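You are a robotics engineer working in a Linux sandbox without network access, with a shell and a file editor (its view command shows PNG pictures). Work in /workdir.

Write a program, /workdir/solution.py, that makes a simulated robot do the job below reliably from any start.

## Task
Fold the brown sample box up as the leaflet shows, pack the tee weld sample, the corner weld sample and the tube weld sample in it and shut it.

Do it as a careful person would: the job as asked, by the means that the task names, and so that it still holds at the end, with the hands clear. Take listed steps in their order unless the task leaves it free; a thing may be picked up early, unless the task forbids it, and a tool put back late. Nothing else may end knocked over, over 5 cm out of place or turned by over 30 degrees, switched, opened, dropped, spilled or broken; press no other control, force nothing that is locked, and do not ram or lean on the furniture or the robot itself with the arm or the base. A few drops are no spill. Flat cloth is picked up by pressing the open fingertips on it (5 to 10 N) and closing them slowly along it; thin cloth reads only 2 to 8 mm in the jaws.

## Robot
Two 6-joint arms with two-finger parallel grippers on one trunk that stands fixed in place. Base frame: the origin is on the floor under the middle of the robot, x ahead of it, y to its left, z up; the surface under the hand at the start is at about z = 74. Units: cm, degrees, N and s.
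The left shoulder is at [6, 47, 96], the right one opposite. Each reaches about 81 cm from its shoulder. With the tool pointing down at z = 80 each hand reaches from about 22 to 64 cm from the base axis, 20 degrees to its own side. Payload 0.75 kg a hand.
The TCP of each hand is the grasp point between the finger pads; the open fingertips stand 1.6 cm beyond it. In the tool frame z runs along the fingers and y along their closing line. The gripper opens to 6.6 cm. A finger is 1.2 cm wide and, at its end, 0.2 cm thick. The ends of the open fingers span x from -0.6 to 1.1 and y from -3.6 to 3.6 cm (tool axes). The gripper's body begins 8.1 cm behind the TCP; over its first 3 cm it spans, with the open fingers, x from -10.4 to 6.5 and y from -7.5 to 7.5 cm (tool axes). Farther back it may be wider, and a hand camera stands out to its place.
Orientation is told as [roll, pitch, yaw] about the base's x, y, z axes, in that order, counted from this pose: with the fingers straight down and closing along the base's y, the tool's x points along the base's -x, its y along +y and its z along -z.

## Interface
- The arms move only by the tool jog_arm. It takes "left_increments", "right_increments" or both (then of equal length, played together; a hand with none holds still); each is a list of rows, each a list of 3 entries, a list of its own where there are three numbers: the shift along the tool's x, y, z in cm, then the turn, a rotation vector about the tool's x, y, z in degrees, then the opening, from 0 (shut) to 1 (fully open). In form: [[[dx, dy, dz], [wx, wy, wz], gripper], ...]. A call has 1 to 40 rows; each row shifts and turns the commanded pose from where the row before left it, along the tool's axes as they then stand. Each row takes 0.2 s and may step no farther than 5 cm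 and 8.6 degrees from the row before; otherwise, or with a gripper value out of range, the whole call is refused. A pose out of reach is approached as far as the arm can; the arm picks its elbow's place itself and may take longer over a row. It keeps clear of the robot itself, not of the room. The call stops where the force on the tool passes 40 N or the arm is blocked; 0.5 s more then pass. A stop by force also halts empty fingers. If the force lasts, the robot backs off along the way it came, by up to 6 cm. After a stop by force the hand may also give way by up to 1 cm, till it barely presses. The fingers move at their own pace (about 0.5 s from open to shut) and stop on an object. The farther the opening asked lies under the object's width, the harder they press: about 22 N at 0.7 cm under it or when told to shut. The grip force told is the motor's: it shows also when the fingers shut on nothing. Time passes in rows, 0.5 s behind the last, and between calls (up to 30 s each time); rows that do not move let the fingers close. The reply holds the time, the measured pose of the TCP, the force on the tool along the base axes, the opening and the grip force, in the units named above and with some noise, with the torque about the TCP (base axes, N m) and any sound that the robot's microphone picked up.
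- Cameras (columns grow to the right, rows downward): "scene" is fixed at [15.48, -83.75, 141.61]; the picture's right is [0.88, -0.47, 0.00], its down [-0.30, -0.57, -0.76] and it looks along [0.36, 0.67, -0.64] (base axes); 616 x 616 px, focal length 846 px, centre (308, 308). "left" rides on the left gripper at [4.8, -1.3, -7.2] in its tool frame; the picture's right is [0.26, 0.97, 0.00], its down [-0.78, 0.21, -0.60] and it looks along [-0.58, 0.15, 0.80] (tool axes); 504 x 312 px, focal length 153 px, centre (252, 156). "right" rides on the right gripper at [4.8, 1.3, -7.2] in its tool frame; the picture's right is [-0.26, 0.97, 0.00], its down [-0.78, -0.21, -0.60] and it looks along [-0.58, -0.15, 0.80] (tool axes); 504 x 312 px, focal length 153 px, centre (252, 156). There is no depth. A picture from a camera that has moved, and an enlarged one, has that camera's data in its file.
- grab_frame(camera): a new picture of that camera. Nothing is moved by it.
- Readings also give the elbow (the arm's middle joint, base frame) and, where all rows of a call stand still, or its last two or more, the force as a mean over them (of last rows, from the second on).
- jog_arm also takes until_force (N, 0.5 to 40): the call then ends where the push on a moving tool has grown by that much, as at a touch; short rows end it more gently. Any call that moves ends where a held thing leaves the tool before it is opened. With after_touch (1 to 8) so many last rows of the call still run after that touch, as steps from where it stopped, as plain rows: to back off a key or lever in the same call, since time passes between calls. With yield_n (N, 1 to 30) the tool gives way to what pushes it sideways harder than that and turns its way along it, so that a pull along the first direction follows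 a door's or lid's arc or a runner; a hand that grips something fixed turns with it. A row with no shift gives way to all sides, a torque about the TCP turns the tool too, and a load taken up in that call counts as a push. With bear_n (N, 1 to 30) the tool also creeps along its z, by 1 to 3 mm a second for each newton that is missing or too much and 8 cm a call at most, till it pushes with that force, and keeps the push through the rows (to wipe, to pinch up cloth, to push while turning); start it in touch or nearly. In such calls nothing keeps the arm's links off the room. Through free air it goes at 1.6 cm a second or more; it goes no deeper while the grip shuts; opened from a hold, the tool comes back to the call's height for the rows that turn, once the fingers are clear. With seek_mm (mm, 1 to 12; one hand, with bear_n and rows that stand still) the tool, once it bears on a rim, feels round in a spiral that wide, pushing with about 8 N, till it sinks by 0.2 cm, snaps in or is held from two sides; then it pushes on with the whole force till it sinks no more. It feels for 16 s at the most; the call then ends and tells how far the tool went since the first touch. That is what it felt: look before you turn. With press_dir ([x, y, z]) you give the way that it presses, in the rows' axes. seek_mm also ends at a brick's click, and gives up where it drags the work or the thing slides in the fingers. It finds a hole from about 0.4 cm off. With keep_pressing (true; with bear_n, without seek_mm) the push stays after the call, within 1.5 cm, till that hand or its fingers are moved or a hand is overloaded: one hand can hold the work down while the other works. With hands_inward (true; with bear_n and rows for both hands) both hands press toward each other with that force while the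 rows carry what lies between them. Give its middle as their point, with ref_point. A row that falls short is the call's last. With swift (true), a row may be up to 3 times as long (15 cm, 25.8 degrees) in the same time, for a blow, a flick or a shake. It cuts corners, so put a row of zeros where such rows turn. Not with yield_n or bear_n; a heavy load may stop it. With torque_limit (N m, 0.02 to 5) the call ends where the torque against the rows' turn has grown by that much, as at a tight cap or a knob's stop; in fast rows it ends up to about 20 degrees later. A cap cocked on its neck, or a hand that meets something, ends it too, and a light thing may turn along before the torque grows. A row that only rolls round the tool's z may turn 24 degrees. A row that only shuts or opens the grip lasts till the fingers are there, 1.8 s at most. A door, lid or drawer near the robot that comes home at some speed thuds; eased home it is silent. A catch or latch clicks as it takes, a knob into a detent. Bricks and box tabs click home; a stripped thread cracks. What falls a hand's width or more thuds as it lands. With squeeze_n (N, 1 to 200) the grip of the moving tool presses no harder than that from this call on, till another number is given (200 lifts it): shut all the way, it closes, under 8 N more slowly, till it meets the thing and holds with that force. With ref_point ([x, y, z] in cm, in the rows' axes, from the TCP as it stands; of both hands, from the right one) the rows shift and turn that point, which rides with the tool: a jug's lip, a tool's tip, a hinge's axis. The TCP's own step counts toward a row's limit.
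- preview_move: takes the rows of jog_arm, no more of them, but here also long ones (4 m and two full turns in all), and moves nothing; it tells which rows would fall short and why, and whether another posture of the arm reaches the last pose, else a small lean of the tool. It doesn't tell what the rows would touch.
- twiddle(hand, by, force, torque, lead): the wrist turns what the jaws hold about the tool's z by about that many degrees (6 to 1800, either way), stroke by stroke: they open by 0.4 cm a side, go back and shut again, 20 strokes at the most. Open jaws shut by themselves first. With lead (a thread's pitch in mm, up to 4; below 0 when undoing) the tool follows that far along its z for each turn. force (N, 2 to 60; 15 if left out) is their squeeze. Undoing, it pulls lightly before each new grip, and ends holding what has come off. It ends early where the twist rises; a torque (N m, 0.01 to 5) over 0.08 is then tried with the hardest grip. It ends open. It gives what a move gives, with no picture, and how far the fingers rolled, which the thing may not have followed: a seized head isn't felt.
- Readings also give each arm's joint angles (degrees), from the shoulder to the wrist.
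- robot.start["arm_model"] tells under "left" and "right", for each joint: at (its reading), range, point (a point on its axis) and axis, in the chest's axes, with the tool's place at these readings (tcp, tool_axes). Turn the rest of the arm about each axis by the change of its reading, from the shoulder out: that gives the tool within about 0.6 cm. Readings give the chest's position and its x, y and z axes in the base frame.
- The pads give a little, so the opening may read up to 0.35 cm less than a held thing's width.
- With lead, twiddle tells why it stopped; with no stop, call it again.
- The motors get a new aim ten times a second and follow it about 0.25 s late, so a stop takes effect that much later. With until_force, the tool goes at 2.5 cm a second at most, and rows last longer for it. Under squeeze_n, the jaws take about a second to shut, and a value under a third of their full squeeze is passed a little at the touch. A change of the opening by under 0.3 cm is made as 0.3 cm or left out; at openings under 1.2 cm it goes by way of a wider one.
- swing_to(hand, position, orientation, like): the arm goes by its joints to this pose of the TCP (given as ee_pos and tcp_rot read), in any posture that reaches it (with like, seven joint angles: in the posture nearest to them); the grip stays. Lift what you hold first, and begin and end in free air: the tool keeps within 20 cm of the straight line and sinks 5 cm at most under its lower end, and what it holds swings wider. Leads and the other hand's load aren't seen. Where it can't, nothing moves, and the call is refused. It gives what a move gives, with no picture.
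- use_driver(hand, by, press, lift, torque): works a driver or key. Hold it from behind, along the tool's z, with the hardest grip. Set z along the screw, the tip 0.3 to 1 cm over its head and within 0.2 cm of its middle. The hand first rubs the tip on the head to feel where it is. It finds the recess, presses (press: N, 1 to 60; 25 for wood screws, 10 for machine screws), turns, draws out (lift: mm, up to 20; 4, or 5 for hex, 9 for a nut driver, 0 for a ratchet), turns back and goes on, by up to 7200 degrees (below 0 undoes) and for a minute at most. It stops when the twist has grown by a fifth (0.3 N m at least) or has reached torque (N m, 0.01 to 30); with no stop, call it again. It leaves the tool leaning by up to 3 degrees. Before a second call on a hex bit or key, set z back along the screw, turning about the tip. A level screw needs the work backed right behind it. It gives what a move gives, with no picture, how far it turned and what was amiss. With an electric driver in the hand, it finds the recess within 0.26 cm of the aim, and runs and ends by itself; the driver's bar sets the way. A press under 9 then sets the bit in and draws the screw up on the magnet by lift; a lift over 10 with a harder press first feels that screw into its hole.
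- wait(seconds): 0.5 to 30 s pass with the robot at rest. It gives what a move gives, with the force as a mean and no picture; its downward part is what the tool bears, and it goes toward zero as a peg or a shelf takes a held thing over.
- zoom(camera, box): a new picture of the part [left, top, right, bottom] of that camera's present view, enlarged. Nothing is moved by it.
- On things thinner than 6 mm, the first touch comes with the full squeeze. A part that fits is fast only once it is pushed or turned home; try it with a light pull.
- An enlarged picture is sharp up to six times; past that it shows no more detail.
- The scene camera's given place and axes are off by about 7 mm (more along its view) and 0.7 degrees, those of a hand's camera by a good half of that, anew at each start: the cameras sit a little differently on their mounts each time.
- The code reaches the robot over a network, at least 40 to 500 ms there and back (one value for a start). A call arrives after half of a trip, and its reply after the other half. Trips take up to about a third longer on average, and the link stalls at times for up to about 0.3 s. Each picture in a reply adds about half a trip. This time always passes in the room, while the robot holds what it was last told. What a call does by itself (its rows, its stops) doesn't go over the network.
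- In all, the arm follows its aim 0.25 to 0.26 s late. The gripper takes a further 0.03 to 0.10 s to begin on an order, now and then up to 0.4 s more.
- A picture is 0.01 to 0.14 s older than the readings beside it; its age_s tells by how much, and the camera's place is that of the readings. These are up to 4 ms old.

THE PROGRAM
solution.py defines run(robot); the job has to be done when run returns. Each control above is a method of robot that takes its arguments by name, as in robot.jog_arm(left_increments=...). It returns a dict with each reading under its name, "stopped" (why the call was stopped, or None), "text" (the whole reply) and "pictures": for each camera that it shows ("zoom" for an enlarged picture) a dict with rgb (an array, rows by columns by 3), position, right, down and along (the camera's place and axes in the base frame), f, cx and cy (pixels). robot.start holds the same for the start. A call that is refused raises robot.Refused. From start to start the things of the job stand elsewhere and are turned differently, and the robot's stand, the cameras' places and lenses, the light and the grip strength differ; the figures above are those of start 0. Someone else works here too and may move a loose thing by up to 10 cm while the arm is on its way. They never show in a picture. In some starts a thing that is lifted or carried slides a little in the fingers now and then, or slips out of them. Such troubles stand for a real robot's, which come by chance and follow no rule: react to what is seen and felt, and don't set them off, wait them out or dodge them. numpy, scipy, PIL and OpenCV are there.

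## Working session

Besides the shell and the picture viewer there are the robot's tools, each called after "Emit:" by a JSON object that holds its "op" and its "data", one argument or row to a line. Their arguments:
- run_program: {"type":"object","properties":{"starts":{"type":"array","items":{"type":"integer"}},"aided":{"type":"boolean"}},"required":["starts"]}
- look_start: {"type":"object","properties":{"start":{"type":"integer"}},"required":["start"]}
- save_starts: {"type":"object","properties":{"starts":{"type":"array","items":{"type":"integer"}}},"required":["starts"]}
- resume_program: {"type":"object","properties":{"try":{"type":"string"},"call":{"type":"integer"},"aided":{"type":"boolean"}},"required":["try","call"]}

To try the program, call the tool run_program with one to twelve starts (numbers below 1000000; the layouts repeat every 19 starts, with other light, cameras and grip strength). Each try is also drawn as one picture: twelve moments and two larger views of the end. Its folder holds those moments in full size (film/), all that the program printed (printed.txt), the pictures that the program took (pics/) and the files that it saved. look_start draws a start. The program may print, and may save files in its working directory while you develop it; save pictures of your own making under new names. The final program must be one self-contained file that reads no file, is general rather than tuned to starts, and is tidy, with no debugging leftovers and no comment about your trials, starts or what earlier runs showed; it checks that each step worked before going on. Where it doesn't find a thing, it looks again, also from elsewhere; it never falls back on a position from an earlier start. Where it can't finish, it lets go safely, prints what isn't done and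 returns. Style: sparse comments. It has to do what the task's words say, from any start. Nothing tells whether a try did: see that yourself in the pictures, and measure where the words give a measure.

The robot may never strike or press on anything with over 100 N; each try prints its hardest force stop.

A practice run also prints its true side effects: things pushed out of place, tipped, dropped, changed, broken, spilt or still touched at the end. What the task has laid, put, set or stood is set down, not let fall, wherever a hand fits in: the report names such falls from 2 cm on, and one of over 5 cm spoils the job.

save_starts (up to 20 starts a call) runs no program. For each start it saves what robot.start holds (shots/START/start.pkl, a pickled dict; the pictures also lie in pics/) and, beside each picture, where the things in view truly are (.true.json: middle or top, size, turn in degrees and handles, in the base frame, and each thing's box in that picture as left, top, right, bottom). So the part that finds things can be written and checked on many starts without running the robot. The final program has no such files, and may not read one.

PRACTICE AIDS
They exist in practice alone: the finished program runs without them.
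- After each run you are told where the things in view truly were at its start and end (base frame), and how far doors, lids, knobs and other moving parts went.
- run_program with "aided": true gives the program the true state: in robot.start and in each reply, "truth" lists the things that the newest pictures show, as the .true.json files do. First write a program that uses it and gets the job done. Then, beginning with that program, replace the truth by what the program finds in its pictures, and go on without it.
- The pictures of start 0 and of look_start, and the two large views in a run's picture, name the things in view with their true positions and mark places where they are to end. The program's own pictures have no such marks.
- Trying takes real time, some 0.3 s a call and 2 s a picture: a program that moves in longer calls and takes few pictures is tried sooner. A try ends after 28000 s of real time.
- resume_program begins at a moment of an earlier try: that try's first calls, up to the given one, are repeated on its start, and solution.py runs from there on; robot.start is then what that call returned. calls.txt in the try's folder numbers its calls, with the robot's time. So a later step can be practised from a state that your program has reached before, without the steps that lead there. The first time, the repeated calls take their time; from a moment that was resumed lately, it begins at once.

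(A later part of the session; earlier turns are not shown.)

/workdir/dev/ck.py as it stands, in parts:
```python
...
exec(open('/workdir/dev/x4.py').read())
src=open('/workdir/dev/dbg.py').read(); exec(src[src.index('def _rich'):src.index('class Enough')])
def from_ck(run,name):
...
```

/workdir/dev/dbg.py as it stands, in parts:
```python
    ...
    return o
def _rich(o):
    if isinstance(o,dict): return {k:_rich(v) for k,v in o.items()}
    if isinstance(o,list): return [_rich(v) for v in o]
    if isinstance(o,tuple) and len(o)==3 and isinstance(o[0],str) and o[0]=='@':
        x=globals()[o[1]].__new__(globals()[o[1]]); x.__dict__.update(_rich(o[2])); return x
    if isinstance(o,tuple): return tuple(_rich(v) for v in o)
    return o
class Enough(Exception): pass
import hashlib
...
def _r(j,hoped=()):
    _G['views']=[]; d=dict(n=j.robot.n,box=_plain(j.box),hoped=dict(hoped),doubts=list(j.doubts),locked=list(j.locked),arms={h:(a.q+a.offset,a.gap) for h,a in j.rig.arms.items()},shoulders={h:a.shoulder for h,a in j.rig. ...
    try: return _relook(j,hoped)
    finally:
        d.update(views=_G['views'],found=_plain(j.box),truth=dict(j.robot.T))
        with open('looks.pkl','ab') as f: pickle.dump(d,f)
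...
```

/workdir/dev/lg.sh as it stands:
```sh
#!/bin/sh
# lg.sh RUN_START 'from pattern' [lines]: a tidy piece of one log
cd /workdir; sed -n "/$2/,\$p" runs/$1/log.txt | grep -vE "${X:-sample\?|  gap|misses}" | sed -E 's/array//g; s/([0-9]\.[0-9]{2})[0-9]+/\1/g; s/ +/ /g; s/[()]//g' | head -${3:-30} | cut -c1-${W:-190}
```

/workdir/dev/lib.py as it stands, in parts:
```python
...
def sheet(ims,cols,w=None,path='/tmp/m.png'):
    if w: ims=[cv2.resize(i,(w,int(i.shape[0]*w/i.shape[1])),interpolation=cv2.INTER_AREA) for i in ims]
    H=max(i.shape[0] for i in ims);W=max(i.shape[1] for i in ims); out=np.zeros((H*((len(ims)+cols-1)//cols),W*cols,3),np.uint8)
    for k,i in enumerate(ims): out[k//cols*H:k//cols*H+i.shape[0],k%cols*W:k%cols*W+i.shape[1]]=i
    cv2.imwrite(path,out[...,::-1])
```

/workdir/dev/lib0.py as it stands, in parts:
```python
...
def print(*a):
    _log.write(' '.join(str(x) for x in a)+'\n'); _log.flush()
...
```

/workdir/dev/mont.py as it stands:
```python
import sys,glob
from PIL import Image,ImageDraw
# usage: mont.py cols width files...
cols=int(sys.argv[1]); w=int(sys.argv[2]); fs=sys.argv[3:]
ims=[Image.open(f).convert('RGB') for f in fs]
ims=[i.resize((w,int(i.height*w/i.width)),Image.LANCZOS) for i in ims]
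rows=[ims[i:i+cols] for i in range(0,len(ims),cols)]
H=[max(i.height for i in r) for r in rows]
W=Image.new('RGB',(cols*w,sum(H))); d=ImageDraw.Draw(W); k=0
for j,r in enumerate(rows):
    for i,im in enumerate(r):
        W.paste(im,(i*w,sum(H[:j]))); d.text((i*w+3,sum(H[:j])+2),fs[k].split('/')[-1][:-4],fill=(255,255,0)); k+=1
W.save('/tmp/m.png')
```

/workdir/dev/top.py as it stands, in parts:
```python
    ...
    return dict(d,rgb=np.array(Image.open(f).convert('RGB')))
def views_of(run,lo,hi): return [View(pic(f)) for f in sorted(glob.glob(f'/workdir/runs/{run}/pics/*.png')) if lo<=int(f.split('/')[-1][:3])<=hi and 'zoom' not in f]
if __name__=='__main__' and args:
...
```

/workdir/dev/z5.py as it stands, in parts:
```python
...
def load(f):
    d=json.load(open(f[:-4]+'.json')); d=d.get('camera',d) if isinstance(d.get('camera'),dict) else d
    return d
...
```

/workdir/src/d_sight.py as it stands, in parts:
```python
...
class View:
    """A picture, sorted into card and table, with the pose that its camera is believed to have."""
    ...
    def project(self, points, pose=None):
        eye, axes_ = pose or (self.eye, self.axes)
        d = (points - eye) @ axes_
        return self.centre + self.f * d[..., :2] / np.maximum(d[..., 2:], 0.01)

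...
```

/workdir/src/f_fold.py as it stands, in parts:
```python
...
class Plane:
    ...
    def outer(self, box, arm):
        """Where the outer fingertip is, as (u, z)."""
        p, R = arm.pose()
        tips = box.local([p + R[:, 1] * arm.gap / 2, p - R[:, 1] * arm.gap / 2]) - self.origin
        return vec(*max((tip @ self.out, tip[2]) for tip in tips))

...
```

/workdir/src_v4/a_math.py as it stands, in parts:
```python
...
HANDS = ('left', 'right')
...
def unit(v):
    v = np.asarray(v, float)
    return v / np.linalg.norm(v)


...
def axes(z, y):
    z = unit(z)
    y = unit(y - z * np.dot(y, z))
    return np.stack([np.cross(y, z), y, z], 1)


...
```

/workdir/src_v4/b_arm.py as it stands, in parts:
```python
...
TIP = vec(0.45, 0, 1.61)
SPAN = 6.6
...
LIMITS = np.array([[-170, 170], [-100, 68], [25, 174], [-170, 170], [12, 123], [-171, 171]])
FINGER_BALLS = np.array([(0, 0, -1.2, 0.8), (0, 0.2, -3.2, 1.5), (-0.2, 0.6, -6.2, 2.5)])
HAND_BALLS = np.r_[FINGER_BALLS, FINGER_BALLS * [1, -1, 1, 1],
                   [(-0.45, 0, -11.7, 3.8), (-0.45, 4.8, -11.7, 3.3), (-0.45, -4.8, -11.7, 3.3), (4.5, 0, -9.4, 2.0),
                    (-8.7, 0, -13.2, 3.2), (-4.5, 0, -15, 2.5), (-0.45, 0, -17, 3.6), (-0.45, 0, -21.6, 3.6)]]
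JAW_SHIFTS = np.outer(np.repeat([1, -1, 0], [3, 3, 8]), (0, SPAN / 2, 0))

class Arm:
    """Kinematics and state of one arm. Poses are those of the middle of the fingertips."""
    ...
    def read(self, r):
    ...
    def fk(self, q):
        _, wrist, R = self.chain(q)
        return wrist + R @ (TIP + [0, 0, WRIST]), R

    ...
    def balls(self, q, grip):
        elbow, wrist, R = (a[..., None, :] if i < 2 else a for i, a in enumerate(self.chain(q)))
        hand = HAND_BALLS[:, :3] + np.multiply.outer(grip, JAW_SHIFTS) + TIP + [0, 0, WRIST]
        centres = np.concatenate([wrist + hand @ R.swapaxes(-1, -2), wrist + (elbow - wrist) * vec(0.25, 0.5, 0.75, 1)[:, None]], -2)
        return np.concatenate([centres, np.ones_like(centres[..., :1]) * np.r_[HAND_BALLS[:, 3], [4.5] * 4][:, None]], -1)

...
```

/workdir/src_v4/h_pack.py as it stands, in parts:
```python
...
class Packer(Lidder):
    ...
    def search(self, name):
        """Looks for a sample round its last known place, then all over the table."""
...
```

```bash
cd /workdir; ls runs/094_start20/pics | grep -E "^(29[0-9]|33[3-6])_.*png"; ls runs/094_start29/pics | grep -E "^(40[0-3])_.*png"; python3 dev/mont.py 3 500 runs/094_start20/pics/293_*.png runs/094_start20/pics/295_*.png runs/094_start20/pics/336_*.png runs/094_start29/pics/400_*.png runs/094_start29/pics/402_*.png runs/094_start24/pics/291_*.png; X='sample\?|  gap|misses' W=230 dev/lg.sh 094_start29 'look #386' 8
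```

```text
290_zoom.png
292_left.png
293_right.png
294_scene.png
297_zoom.png
299_left.png
333_right.png
334_scene.png
400_left.png
401_right.png
402_scene.png
 look #386 t=574 325/9 ls=97/92 rs=94/83 lfe=93/92 rfe=87/92 lbe=85/89 rbe=97/93 fw=44/44 wt=8/8 iw=7/1 [ 43.4 4.2 -72.3] err[0.2 0.3 0.7]
 look #391 t=581 338/13 ls=97/92 rs=100/89 lfe=93/92 rfe=85/92 lbe=85/89 rbe=98/93 fw=43/44 wt=8/8 iw=8/1 [ 43.6 4.2 -72.8] err[0.2 0.3 0.2]
share 1.81, 'right', Plane2.0, 1, -10,, 2, 4, 40, 60, 225
 look #395 t=585 382/94 ls=97/92 rs=100/89 lfe=94/92 rfe=85/92 lbe=85/89 rbe=98/93 fw=45/44 wt=7/8 iw=6/1 [ 43.6 4.1 -72.2] err[0.2 0.2 0.8]
 snap #400 t=597 over ls=97/92 rs=100/89 lfe=94/92 rfe=85/92 lbe=85/89 rbe=98/93 fw=45/84 wt=7/73 iw=6/12 [ 43.5 4.5 -72.2] err[0.1 0.4 0.8]
 snap #402 t=600 down 2.48 ls=97/92 rs=100/92 lfe=94/92 rfe=85/100 lbe=85/89 rbe=98/93 fw=45/84 wt=7/84 iw=6/33 [ 43.6 4.6 -72.2] err[0.2 0.3 0.8]
TROUBLE lock the front wall the inner wall does not go down
 snap #403 t=600 ls=97/92 rs=100/92 lfe=94/92 rfe=85/100 lbe=85/89 rbe=98/93 fw=45/84 wt=7/83 iw=6/35 [ 43.6 4.6 -72.2] err[0.2 0.3 0.8]Traceback (most recent call last):
  File "/workdir/dev/mont.py", line 5, in <module>
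    ims=[Image.open(f).convert('RGB') for f in fs]
         ~~~~~~~~~~^^^
    fp = builtins.open(filename, "rb")
FileNotFoundError: [Errno 2] No such file or directory: 'runs/094_start20/pics/295_*.png'
```

View /tmp/m.png

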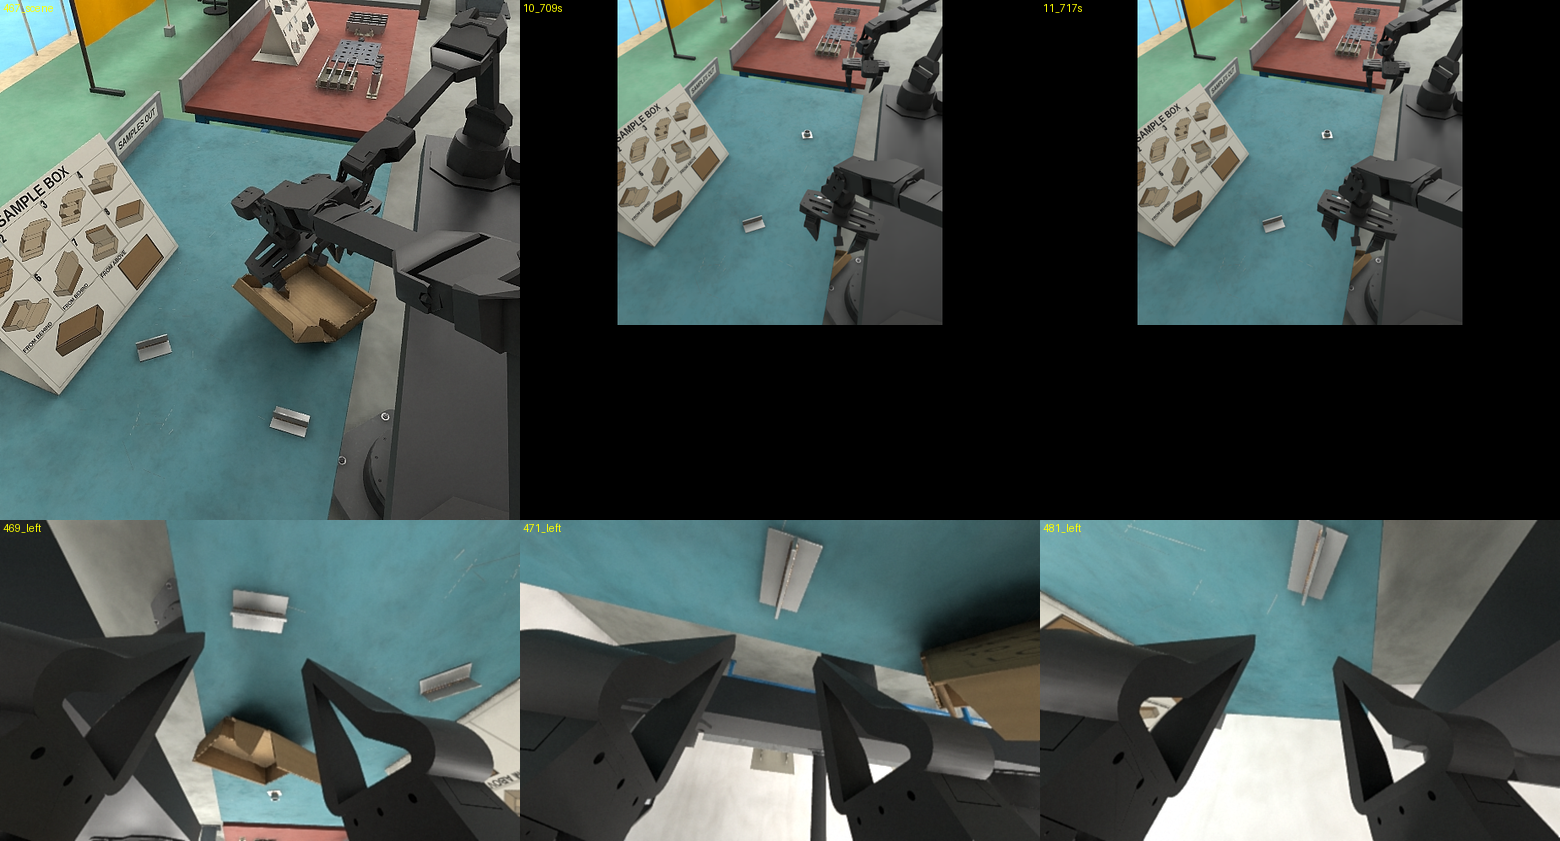

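```bash
cd /workdir; cat > dev/zoomat.py <<'E'
import sys,glob,re,os
# zoomat.py RUN call... -> zoom files of those snaps
run=sys.argv[1]; z=sorted(glob.glob(f'/workdir/runs/{run}/pics/*_zoom.png'),key=lambda f:int(os.path.basename(f).split('_')[0]))
s=[int(m) for m in re.findall(r'  snap #(\d+)',open(f'/workdir/runs/{run}/log.txt').read())]
z=z[len(z)-len(s):]
print(*[z[s.index(int(a))] if a.isdigit() else ' '.join(f for f,l in zip(z,re.findall(r'  snap #.*',open(f'/workdir/runs/{run}/log.txt').read())) if re.search(a,l)) for a in sys.argv[2:]])
E
python3 dev/mont.py 3 500 $(python3 dev/zoomat.py 094_start20 293 295 336) $(python3 dev/zoomat.py 094_start29 400 402) $(python3 dev/zoomat.py 094_start24 291)
```

```text
(no output)
```

View /tmp/m.png

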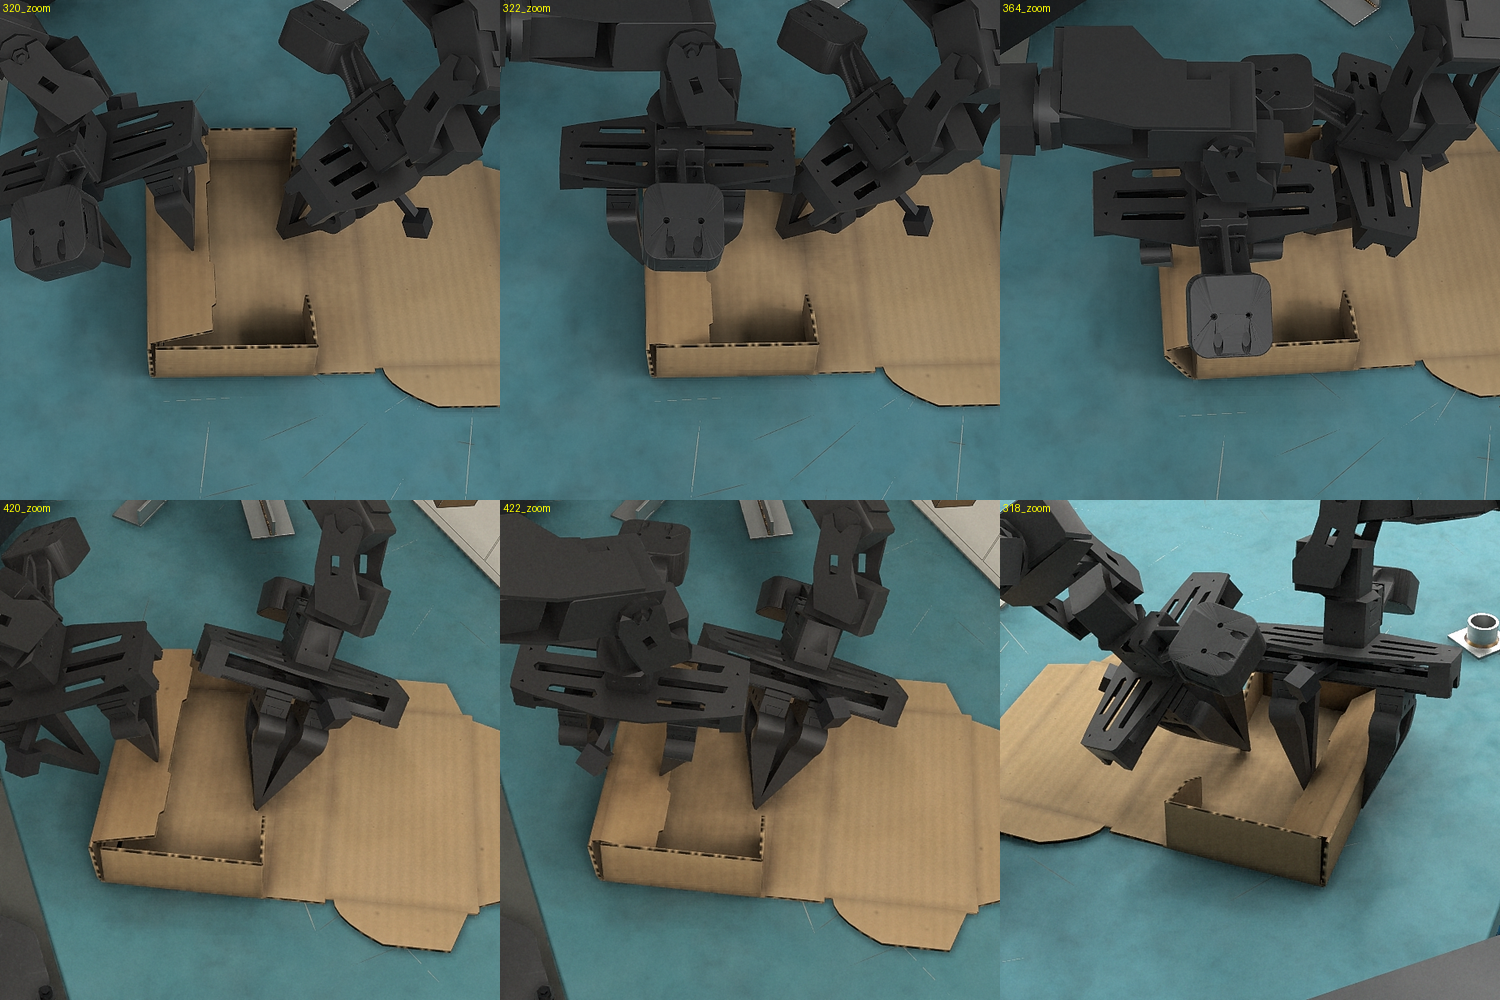

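```bash
cd /workdir; cat dev/lib.py | head -60; cat dev/x4.py; python3 -c "
import pickle; d=pickle.load(open('dev/hulls.pkl','rb')); print(type(d), list(d)[:5] if hasattr(d,'keys') else len(d))"; cat runs/094_start29/pics/420_zoom.json | head -30
```

```text
import sys,os,glob,pickle,json
def note(*a): print(*a)
for _f in sorted(glob.glob('/workdir/src/*.py')): exec(compile(open(_f).read().replace('angle > 155','angle > 955'),_f,'exec'))
np.set_printoptions(precision=2,suppress=True,linewidth=200)
def start(n): return pickle.load(open(f'/workdir/shots/{n}/start.pkl','rb'))
def newest(): return max(glob.glob('/workdir/runs/*'),key=os.path.getmtime)
import time
def truth_of(n):
    t=json.load(open(f'/workdir/shots/{n}/pics/000_scene.true.json'))['things']
    for k in ('left','right'): t+=json.load(open(f'/workdir/shots/{n}/pics/000_{k}.true.json'))['things']
    return {x['name'].replace('brown sample box ','').replace('brown sample box','box'):x for x in t}
def draw(v,box,k=1):
    im=cv2.resize(v.rgb.astype(np.uint8),None,fx=k,fy=k,interpolation=cv2.INTER_CUBIC)
    i,f,uv,n,_=v.outline(box.frames()); off,ok=v.edges(uv,n,2)
    for u,o,g in zip(uv,off,ok): cv2.circle(im,(int(u[0]*k),int(u[1]*k)),1,(0,255,0) if g and abs(o)<1.2 else (255,0,0),-1)
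    return im
def sheet(ims,cols,w=None,path='/tmp/m.png'):
    if w: ims=[cv2.resize(i,(w,int(i.shape[0]*w/i.shape[1])),interpolation=cv2.INTER_AREA) for i in ims]
    H=max(i.shape[0] for i in ims);W=max(i.shape[1] for i in ims); out=np.zeros((H*((len(ims)+cols-1)//cols),W*cols,3),np.uint8)
    for k,i in enumerate(ims): out[k//cols*H:k//cols*H+i.shape[0],k%cols*W:k%cols*W+i.shape[1]]=i
    cv2.imwrite(path,out[...,::-1])
exec(open('/workdir/dev/lib.py').read()); exec(open('/workdir/dev/fake.py').read())
LF=pickle.load(open('/workdir/dev/leaflets.pkl','rb')); HU=pickle.load(open('/workdir/dev/hulls.pkl','rb'))
def snap(*a,**k): pass
peek=save=spotted=looked=snap
def mock(n,place=None):
    F=Fake(start(n)); j=Job(F); T=truth_of(n); j.box=Box(place or [*T['box']['centre'][:2],T['box']['yaw']]); j.leaflet=LF[n%19]; j.table=HU[n%19]
    j.samples={k:vec(*T[k+' weld sample']['centre'][:2],T[k+' weld sample']['yaw']) for k in SAMPLES}
    j.view=lambda h:None
    def relook(h=()): j.doubts=[]; j.box=j.box.bent(dict(h)); return 0
    j.relook=relook; j.spot_samples=lambda *a:j.samples
    return F,j
if __name__=='__main__' and len(sys.argv)>1:
  for n in eval(sys.argv[1]):
    F,j=mock(n); out=[]
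    def note(*a): out.append(f'{a[1][1]} m{a[1][2]:.1f} {time.time()-t:.0f}s' if a[1][1] is not None else 'NONE')
    t=time.time()
    try: j.plan_places()
    except Trouble: pass
    print(n,*out,flush=True)
<class 'dict'> [0, 1, 2, 3, 4]
{"position": [67.21, -45.59, 143.62], "right": [0.9119, 0.4103, 0.0], "down": [0.2721, -0.6047, -0.7486], "along": [-0.3071, 0.6826, -0.6631], "f": 1473.4, "cx": 294.0, "cy": 69.2, "age_s": 0.084}
```

```bash
cd /workdir; cat > dev/looks.py <<'E'
import hashlib
src=open('/workdir/dev/dbg.py').read(); exec(src[src.index('def _rich'):src.index('class Enough')])
def load_looks(run):
    out=[]
    with open(f'/workdir/runs/{run}/looks.pkl','rb') as f:
        while True:
            try: out.append(pickle.load(f))
            except EOFError: break
    cache=f'/workdir/runs/{run}/md5.json'
    if not os.path.exists(cache):
        json.dump({hashlib.md5(np.ascontiguousarray(cv2.imread(p)[...,::-1]).tobytes()).hexdigest():p for p in glob.glob(f'/workdir/runs/{run}/pics/*.png') if 'zoom' not in p},open(cache,'w'))
    M=json.load(open(cache))
    for d in out:
        for v in d['views']: v['file']=M.get(v['md5'])
    return out
def view_of(v):
    a=v['axes']; return View(dict(rgb=cv2.imread(v['file'])[...,::-1],f=v['f'],cx=v['centre'][0],cy=v['centre'][1],position=v['eye'],right=a[:,0],down=a[:,1],along=a[:,2]))
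def arm_of(d,h):
    a=Arm.__new__(Arm); a.shoulder=d['shoulders'][h]; a.name=h; return a
E
cat > /tmp/a.py <<'E'
exec(open('/workdir/dev/lib.py').read()); exec(open('/workdir/dev/looks.py').read())
ims=[]
for run,ns in (('094_start29',(392,383,388)),('094_start20',(285,326,276))):
    L=load_looks(run)
    for n in ns:
        d=min(L,key=lambda d:abs(d['n']-n)); v=view_of(d['views'][2]); k=3
        im=cv2.resize((v.rgb*1.5).clip(0,255).astype(np.uint8),None,fx=k,fy=k,interpolation=cv2.INTER_CUBIC); cs=[]
        for h in HANDS:
            a=arm_of(d,h); q,gap=d['arms'][h]; p,R=a.fk(q); tcp=p-R@TIP
            C=np.array(list(product((-3.0,2.2),(-7.5,7.5),(-8.1,-11.1)))); U=v.project(tcp+C@R.T)*k
            for i in range(8):
                for m in range(i):
                    if (C[i]!=C[m]).sum()==1: cv2.line(im,tuple(U[i].astype(int)),tuple(U[m].astype(int)),(255,255,0),1)
            for b in a.balls(q,gap/SPAN)[6:]:
                cv2.circle(im,tuple((v.project(b[:3])*k).astype(int)),int(k*b[3]*v.f/((b[:3]-v.eye)@v.axes[:,2])),(255,80,80),1)
            cs.append(v.project(tcp-R[:,2]*10)*k)
        c=np.mean(cs,0).astype(int); x0=np.clip(c[0]-520,0,im.shape[1]-1040); y0=np.clip(c[1]-330,0,im.shape[0]-620)
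        ims.append(im[y0:y0+620,x0:x0+1040])
sheet(ims,2,900)
E
python3 /tmp/a.py
```

```text
(no output)
```

View /tmp/m.png

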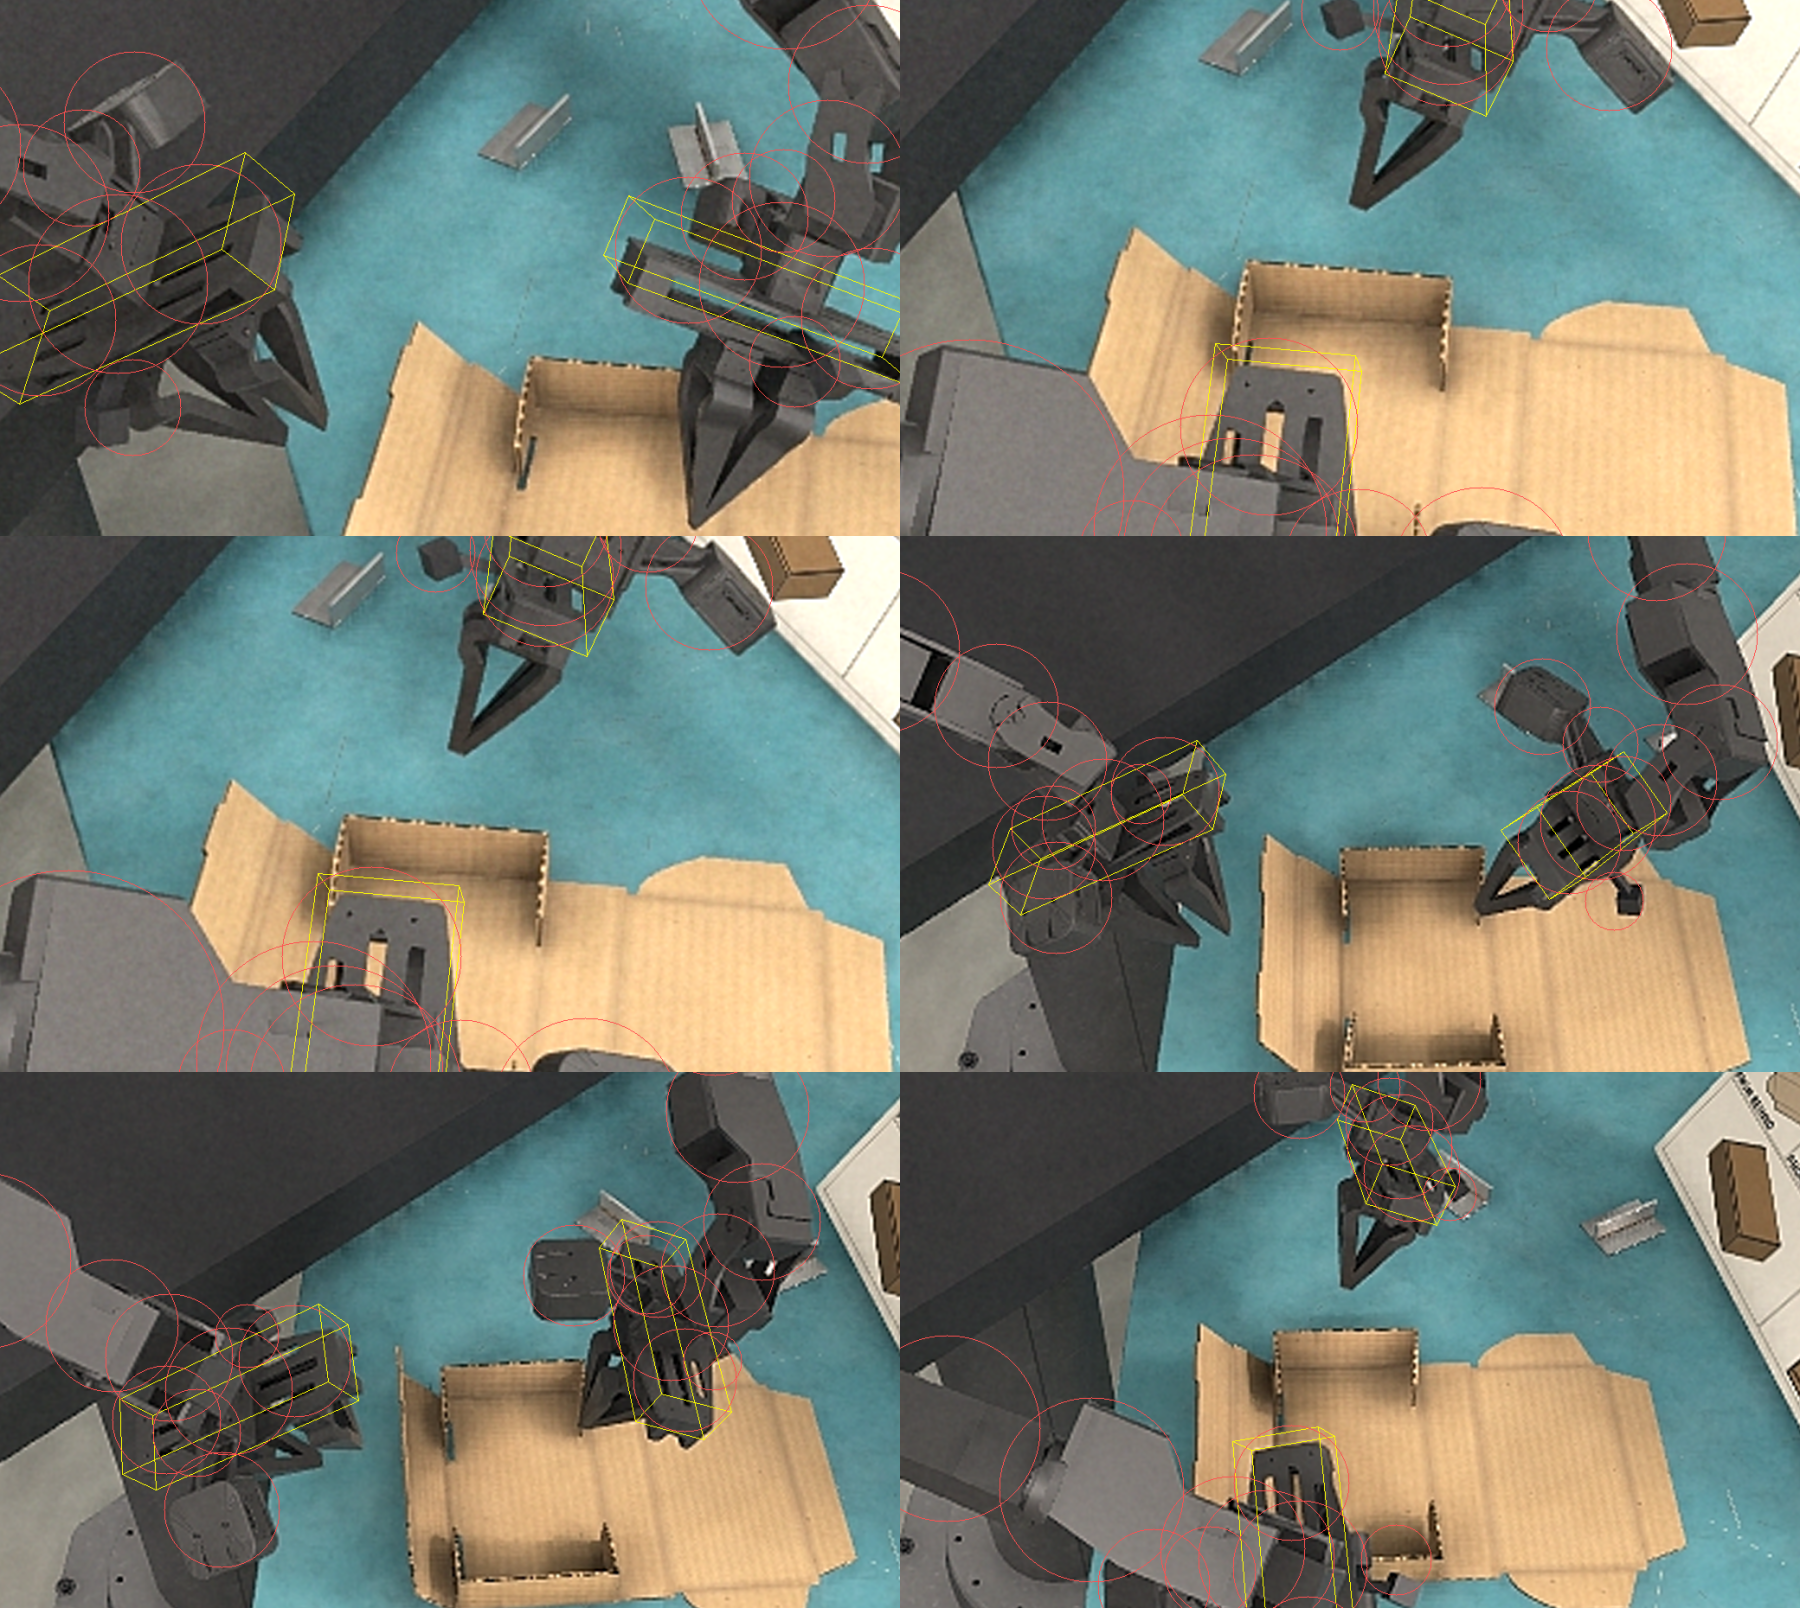

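```bash
cd /workdir; cat > /tmp/a.py <<'E'
exec(open('/workdir/dev/lib.py').read()); exec(open('/workdir/dev/looks.py').read())
ims=[]; cand=[]
for run in ('094_start29','094_start20','094_start35','094_start104','094_start107'):
    for d in load_looks(run):
        if len(d['views'])<3 or not d['views'][2]['file']: continue
        v=d['views'][2]
        for h in HANDS:
            a=arm_of(d,h); q,gap=d['arms'][h]; p,R=a.fk(q); c=p-R[:,2]*9; e=(c-v['eye'])@v['axes']; uv=v['centre']+v['f']*e[:2]/e[2]
            if (uv>130).all() and (uv<486).all(): cand.append((unit(c-v['eye'])@R,d,h,run))
picks=[]
for want in ((1,0,0),(-1,0,0),(0,1,0),(0,-1,0),(0.7,0,0.7),(-0.7,0,0.7),(0,0,1),(0.7,0.7,0),(-0.7,0.7,0)):
    best=max(cand,key=lambda c:c[0]@want); cand=[c for c in cand if c is not best]; _,d,h,run=best; print(best[0],run,d['n'],h)
    v=view_of(d['views'][2]); a=arm_of(d,h); q,gap=d['arms'][h]; p,R=a.fk(q); tcp=p-R@TIP; c=tcp-R[:,2]*9
    k=600/(27*v.f/((c-v.eye)@v.axes[:,2])); u0=v.project(c)-300/k
    im=cv2.warpAffine(((v.rgb/255)**0.6*255).clip(0,255).astype(np.uint8),np.array([[k,0,-k*(u0[0]-.5)],[0,k,-k*(u0[1]-.5)]]),(600,600),flags=cv2.INTER_CUBIC)
    P=lambda x:((v.project(x)-u0)*k)
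    C=np.array(list(product((-2.3,1.9),(-7.4,7.4),(-6.5,-9.3)))); U=P(tcp+C@R.T)
    if len(sys.argv)<2:
      for i in range(8):
        for m in range(i):
            if (C[i]!=C[m]).sum()==1: cv2.line(im,tuple(U[i].astype(int)),tuple(U[m].astype(int)),(255,255,0),1)
    for s in (1,-1): cv2.circle(im,tuple(P(p+s*gap/2*R[:,1]).astype(int)),3,(0,255,0),1)
    for b in a.balls(q,gap/SPAN)[:] if len(sys.argv)>1 else ():
        cv2.circle(im,tuple(P(b[:3]).astype(int)),int(k*b[3]*v.f/((b[:3]-v.eye)@v.axes[:,2])),(255,80,80),1)
    ims.append(im)
sheet(ims,3,560)
E
python3 /tmp/a.py
```

```text
[0.93 0.08 0.35] 094_start35 226 right
[-0.95 -0.24  0.22] 094_start29 350 left
[0.19 0.98 0.09] 094_start107 550 left
[ 0.14 -0.97  0.2 ] 094_start104 116 left
[0.65 0.03 0.76] 094_start20 351 right
[-0.65  0.03  0.76] 094_start107 128 right
[0.02 0.03 1.  ] 094_start35 334 left
[ 0.64  0.77 -0.02] 094_start35 146 right
[-0.58  0.81  0.1 ] 094_start35 274 right
```

View /tmp/m.png

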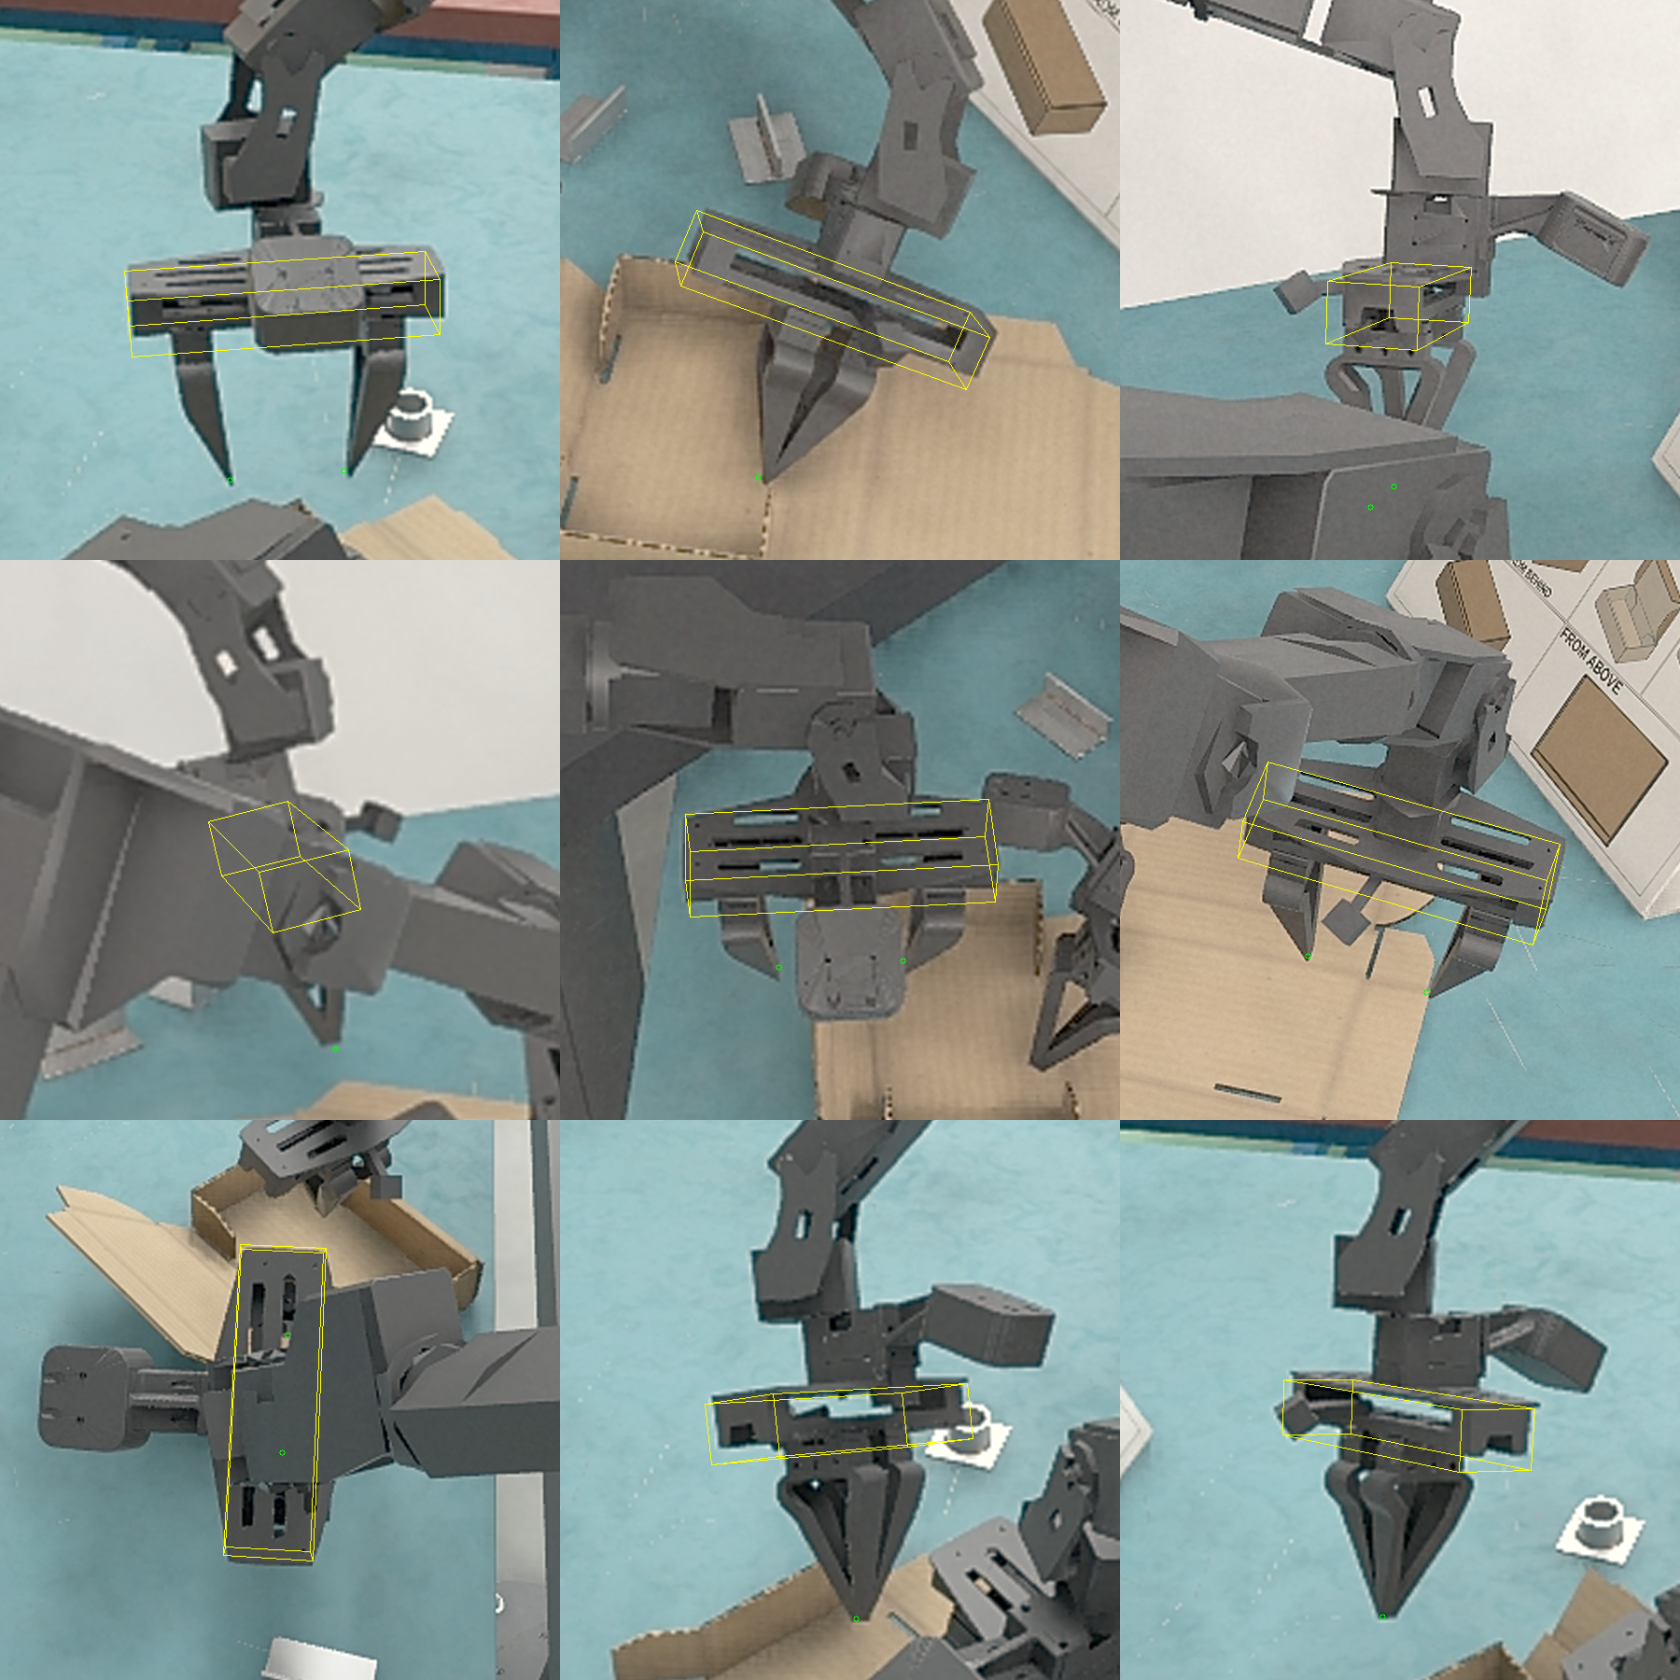

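```bash
cd /workdir; cp -r src src_v5; cat > /tmp/p.py <<'E'
exec(open('/workdir/dev/p.py').read())
sub('b_arm.py','''FINGER_BALLS = np.array([(0, 0, -1.2, 0.8), (0, 0.2, -3.2, 1.5), (-0.2, 0.6, -6.2, 2.5)])
HAND_BALLS = np.r_[FINGER_BALLS, FINGER_BALLS * [1, -1, 1, 1],
                   [(-0.45, 0, -11.7, 3.8), (-0.45, 4.8, -11.7, 3.3), (-0.45, -4.8, -11.7, 3.3), (4.5, 0, -9.4, 2.0),
                    (-8.7, 0, -13.2, 3.2), (-4.5, 0, -15, 2.5), (-0.45, 0, -17, 3.6), (-0.45, 0, -21.6, 3.6)]]
JAW_SHIFTS = np.outer(np.repeat([1, -1, 0], [3, 3, 8]), (0, SPAN / 2, 0))''',
'''FINGER_BALLS = np.array([(0, 0, -1.2, 0.8), (-0.1, 0.2, -3.2, 1.5), (-0.4, 0.6, -6.2, 2.7)])
RAIL_BALLS = np.array([(-0.7, 6, -10, 2.6), (-0.7, 2.4, -10, 2.9)])
HAND_BALLS = np.r_[FINGER_BALLS, FINGER_BALLS * [1, -1, 1, 1], RAIL_BALLS, RAIL_BALLS * [1, -1, 1, 1],
                   [(-0.7, 0, -13.4, 3.3), (4.3, 0, -9, 2.1), (-8.7, 0, -13.2, 3.2), (-4.5, 0, -14.5, 2.3), (-0.45, 0, -17, 3.6), (-0.45, 0, -21.6, 3.6)]]
JAW_SHIFTS = np.outer(np.repeat([1, -1, 0], [3, 3, 10]), (0, SPAN / 2, 0))''')
E
python3 /tmp/p.py; python3 /tmp/a.py b >/dev/null
```

```text
(no output)
```

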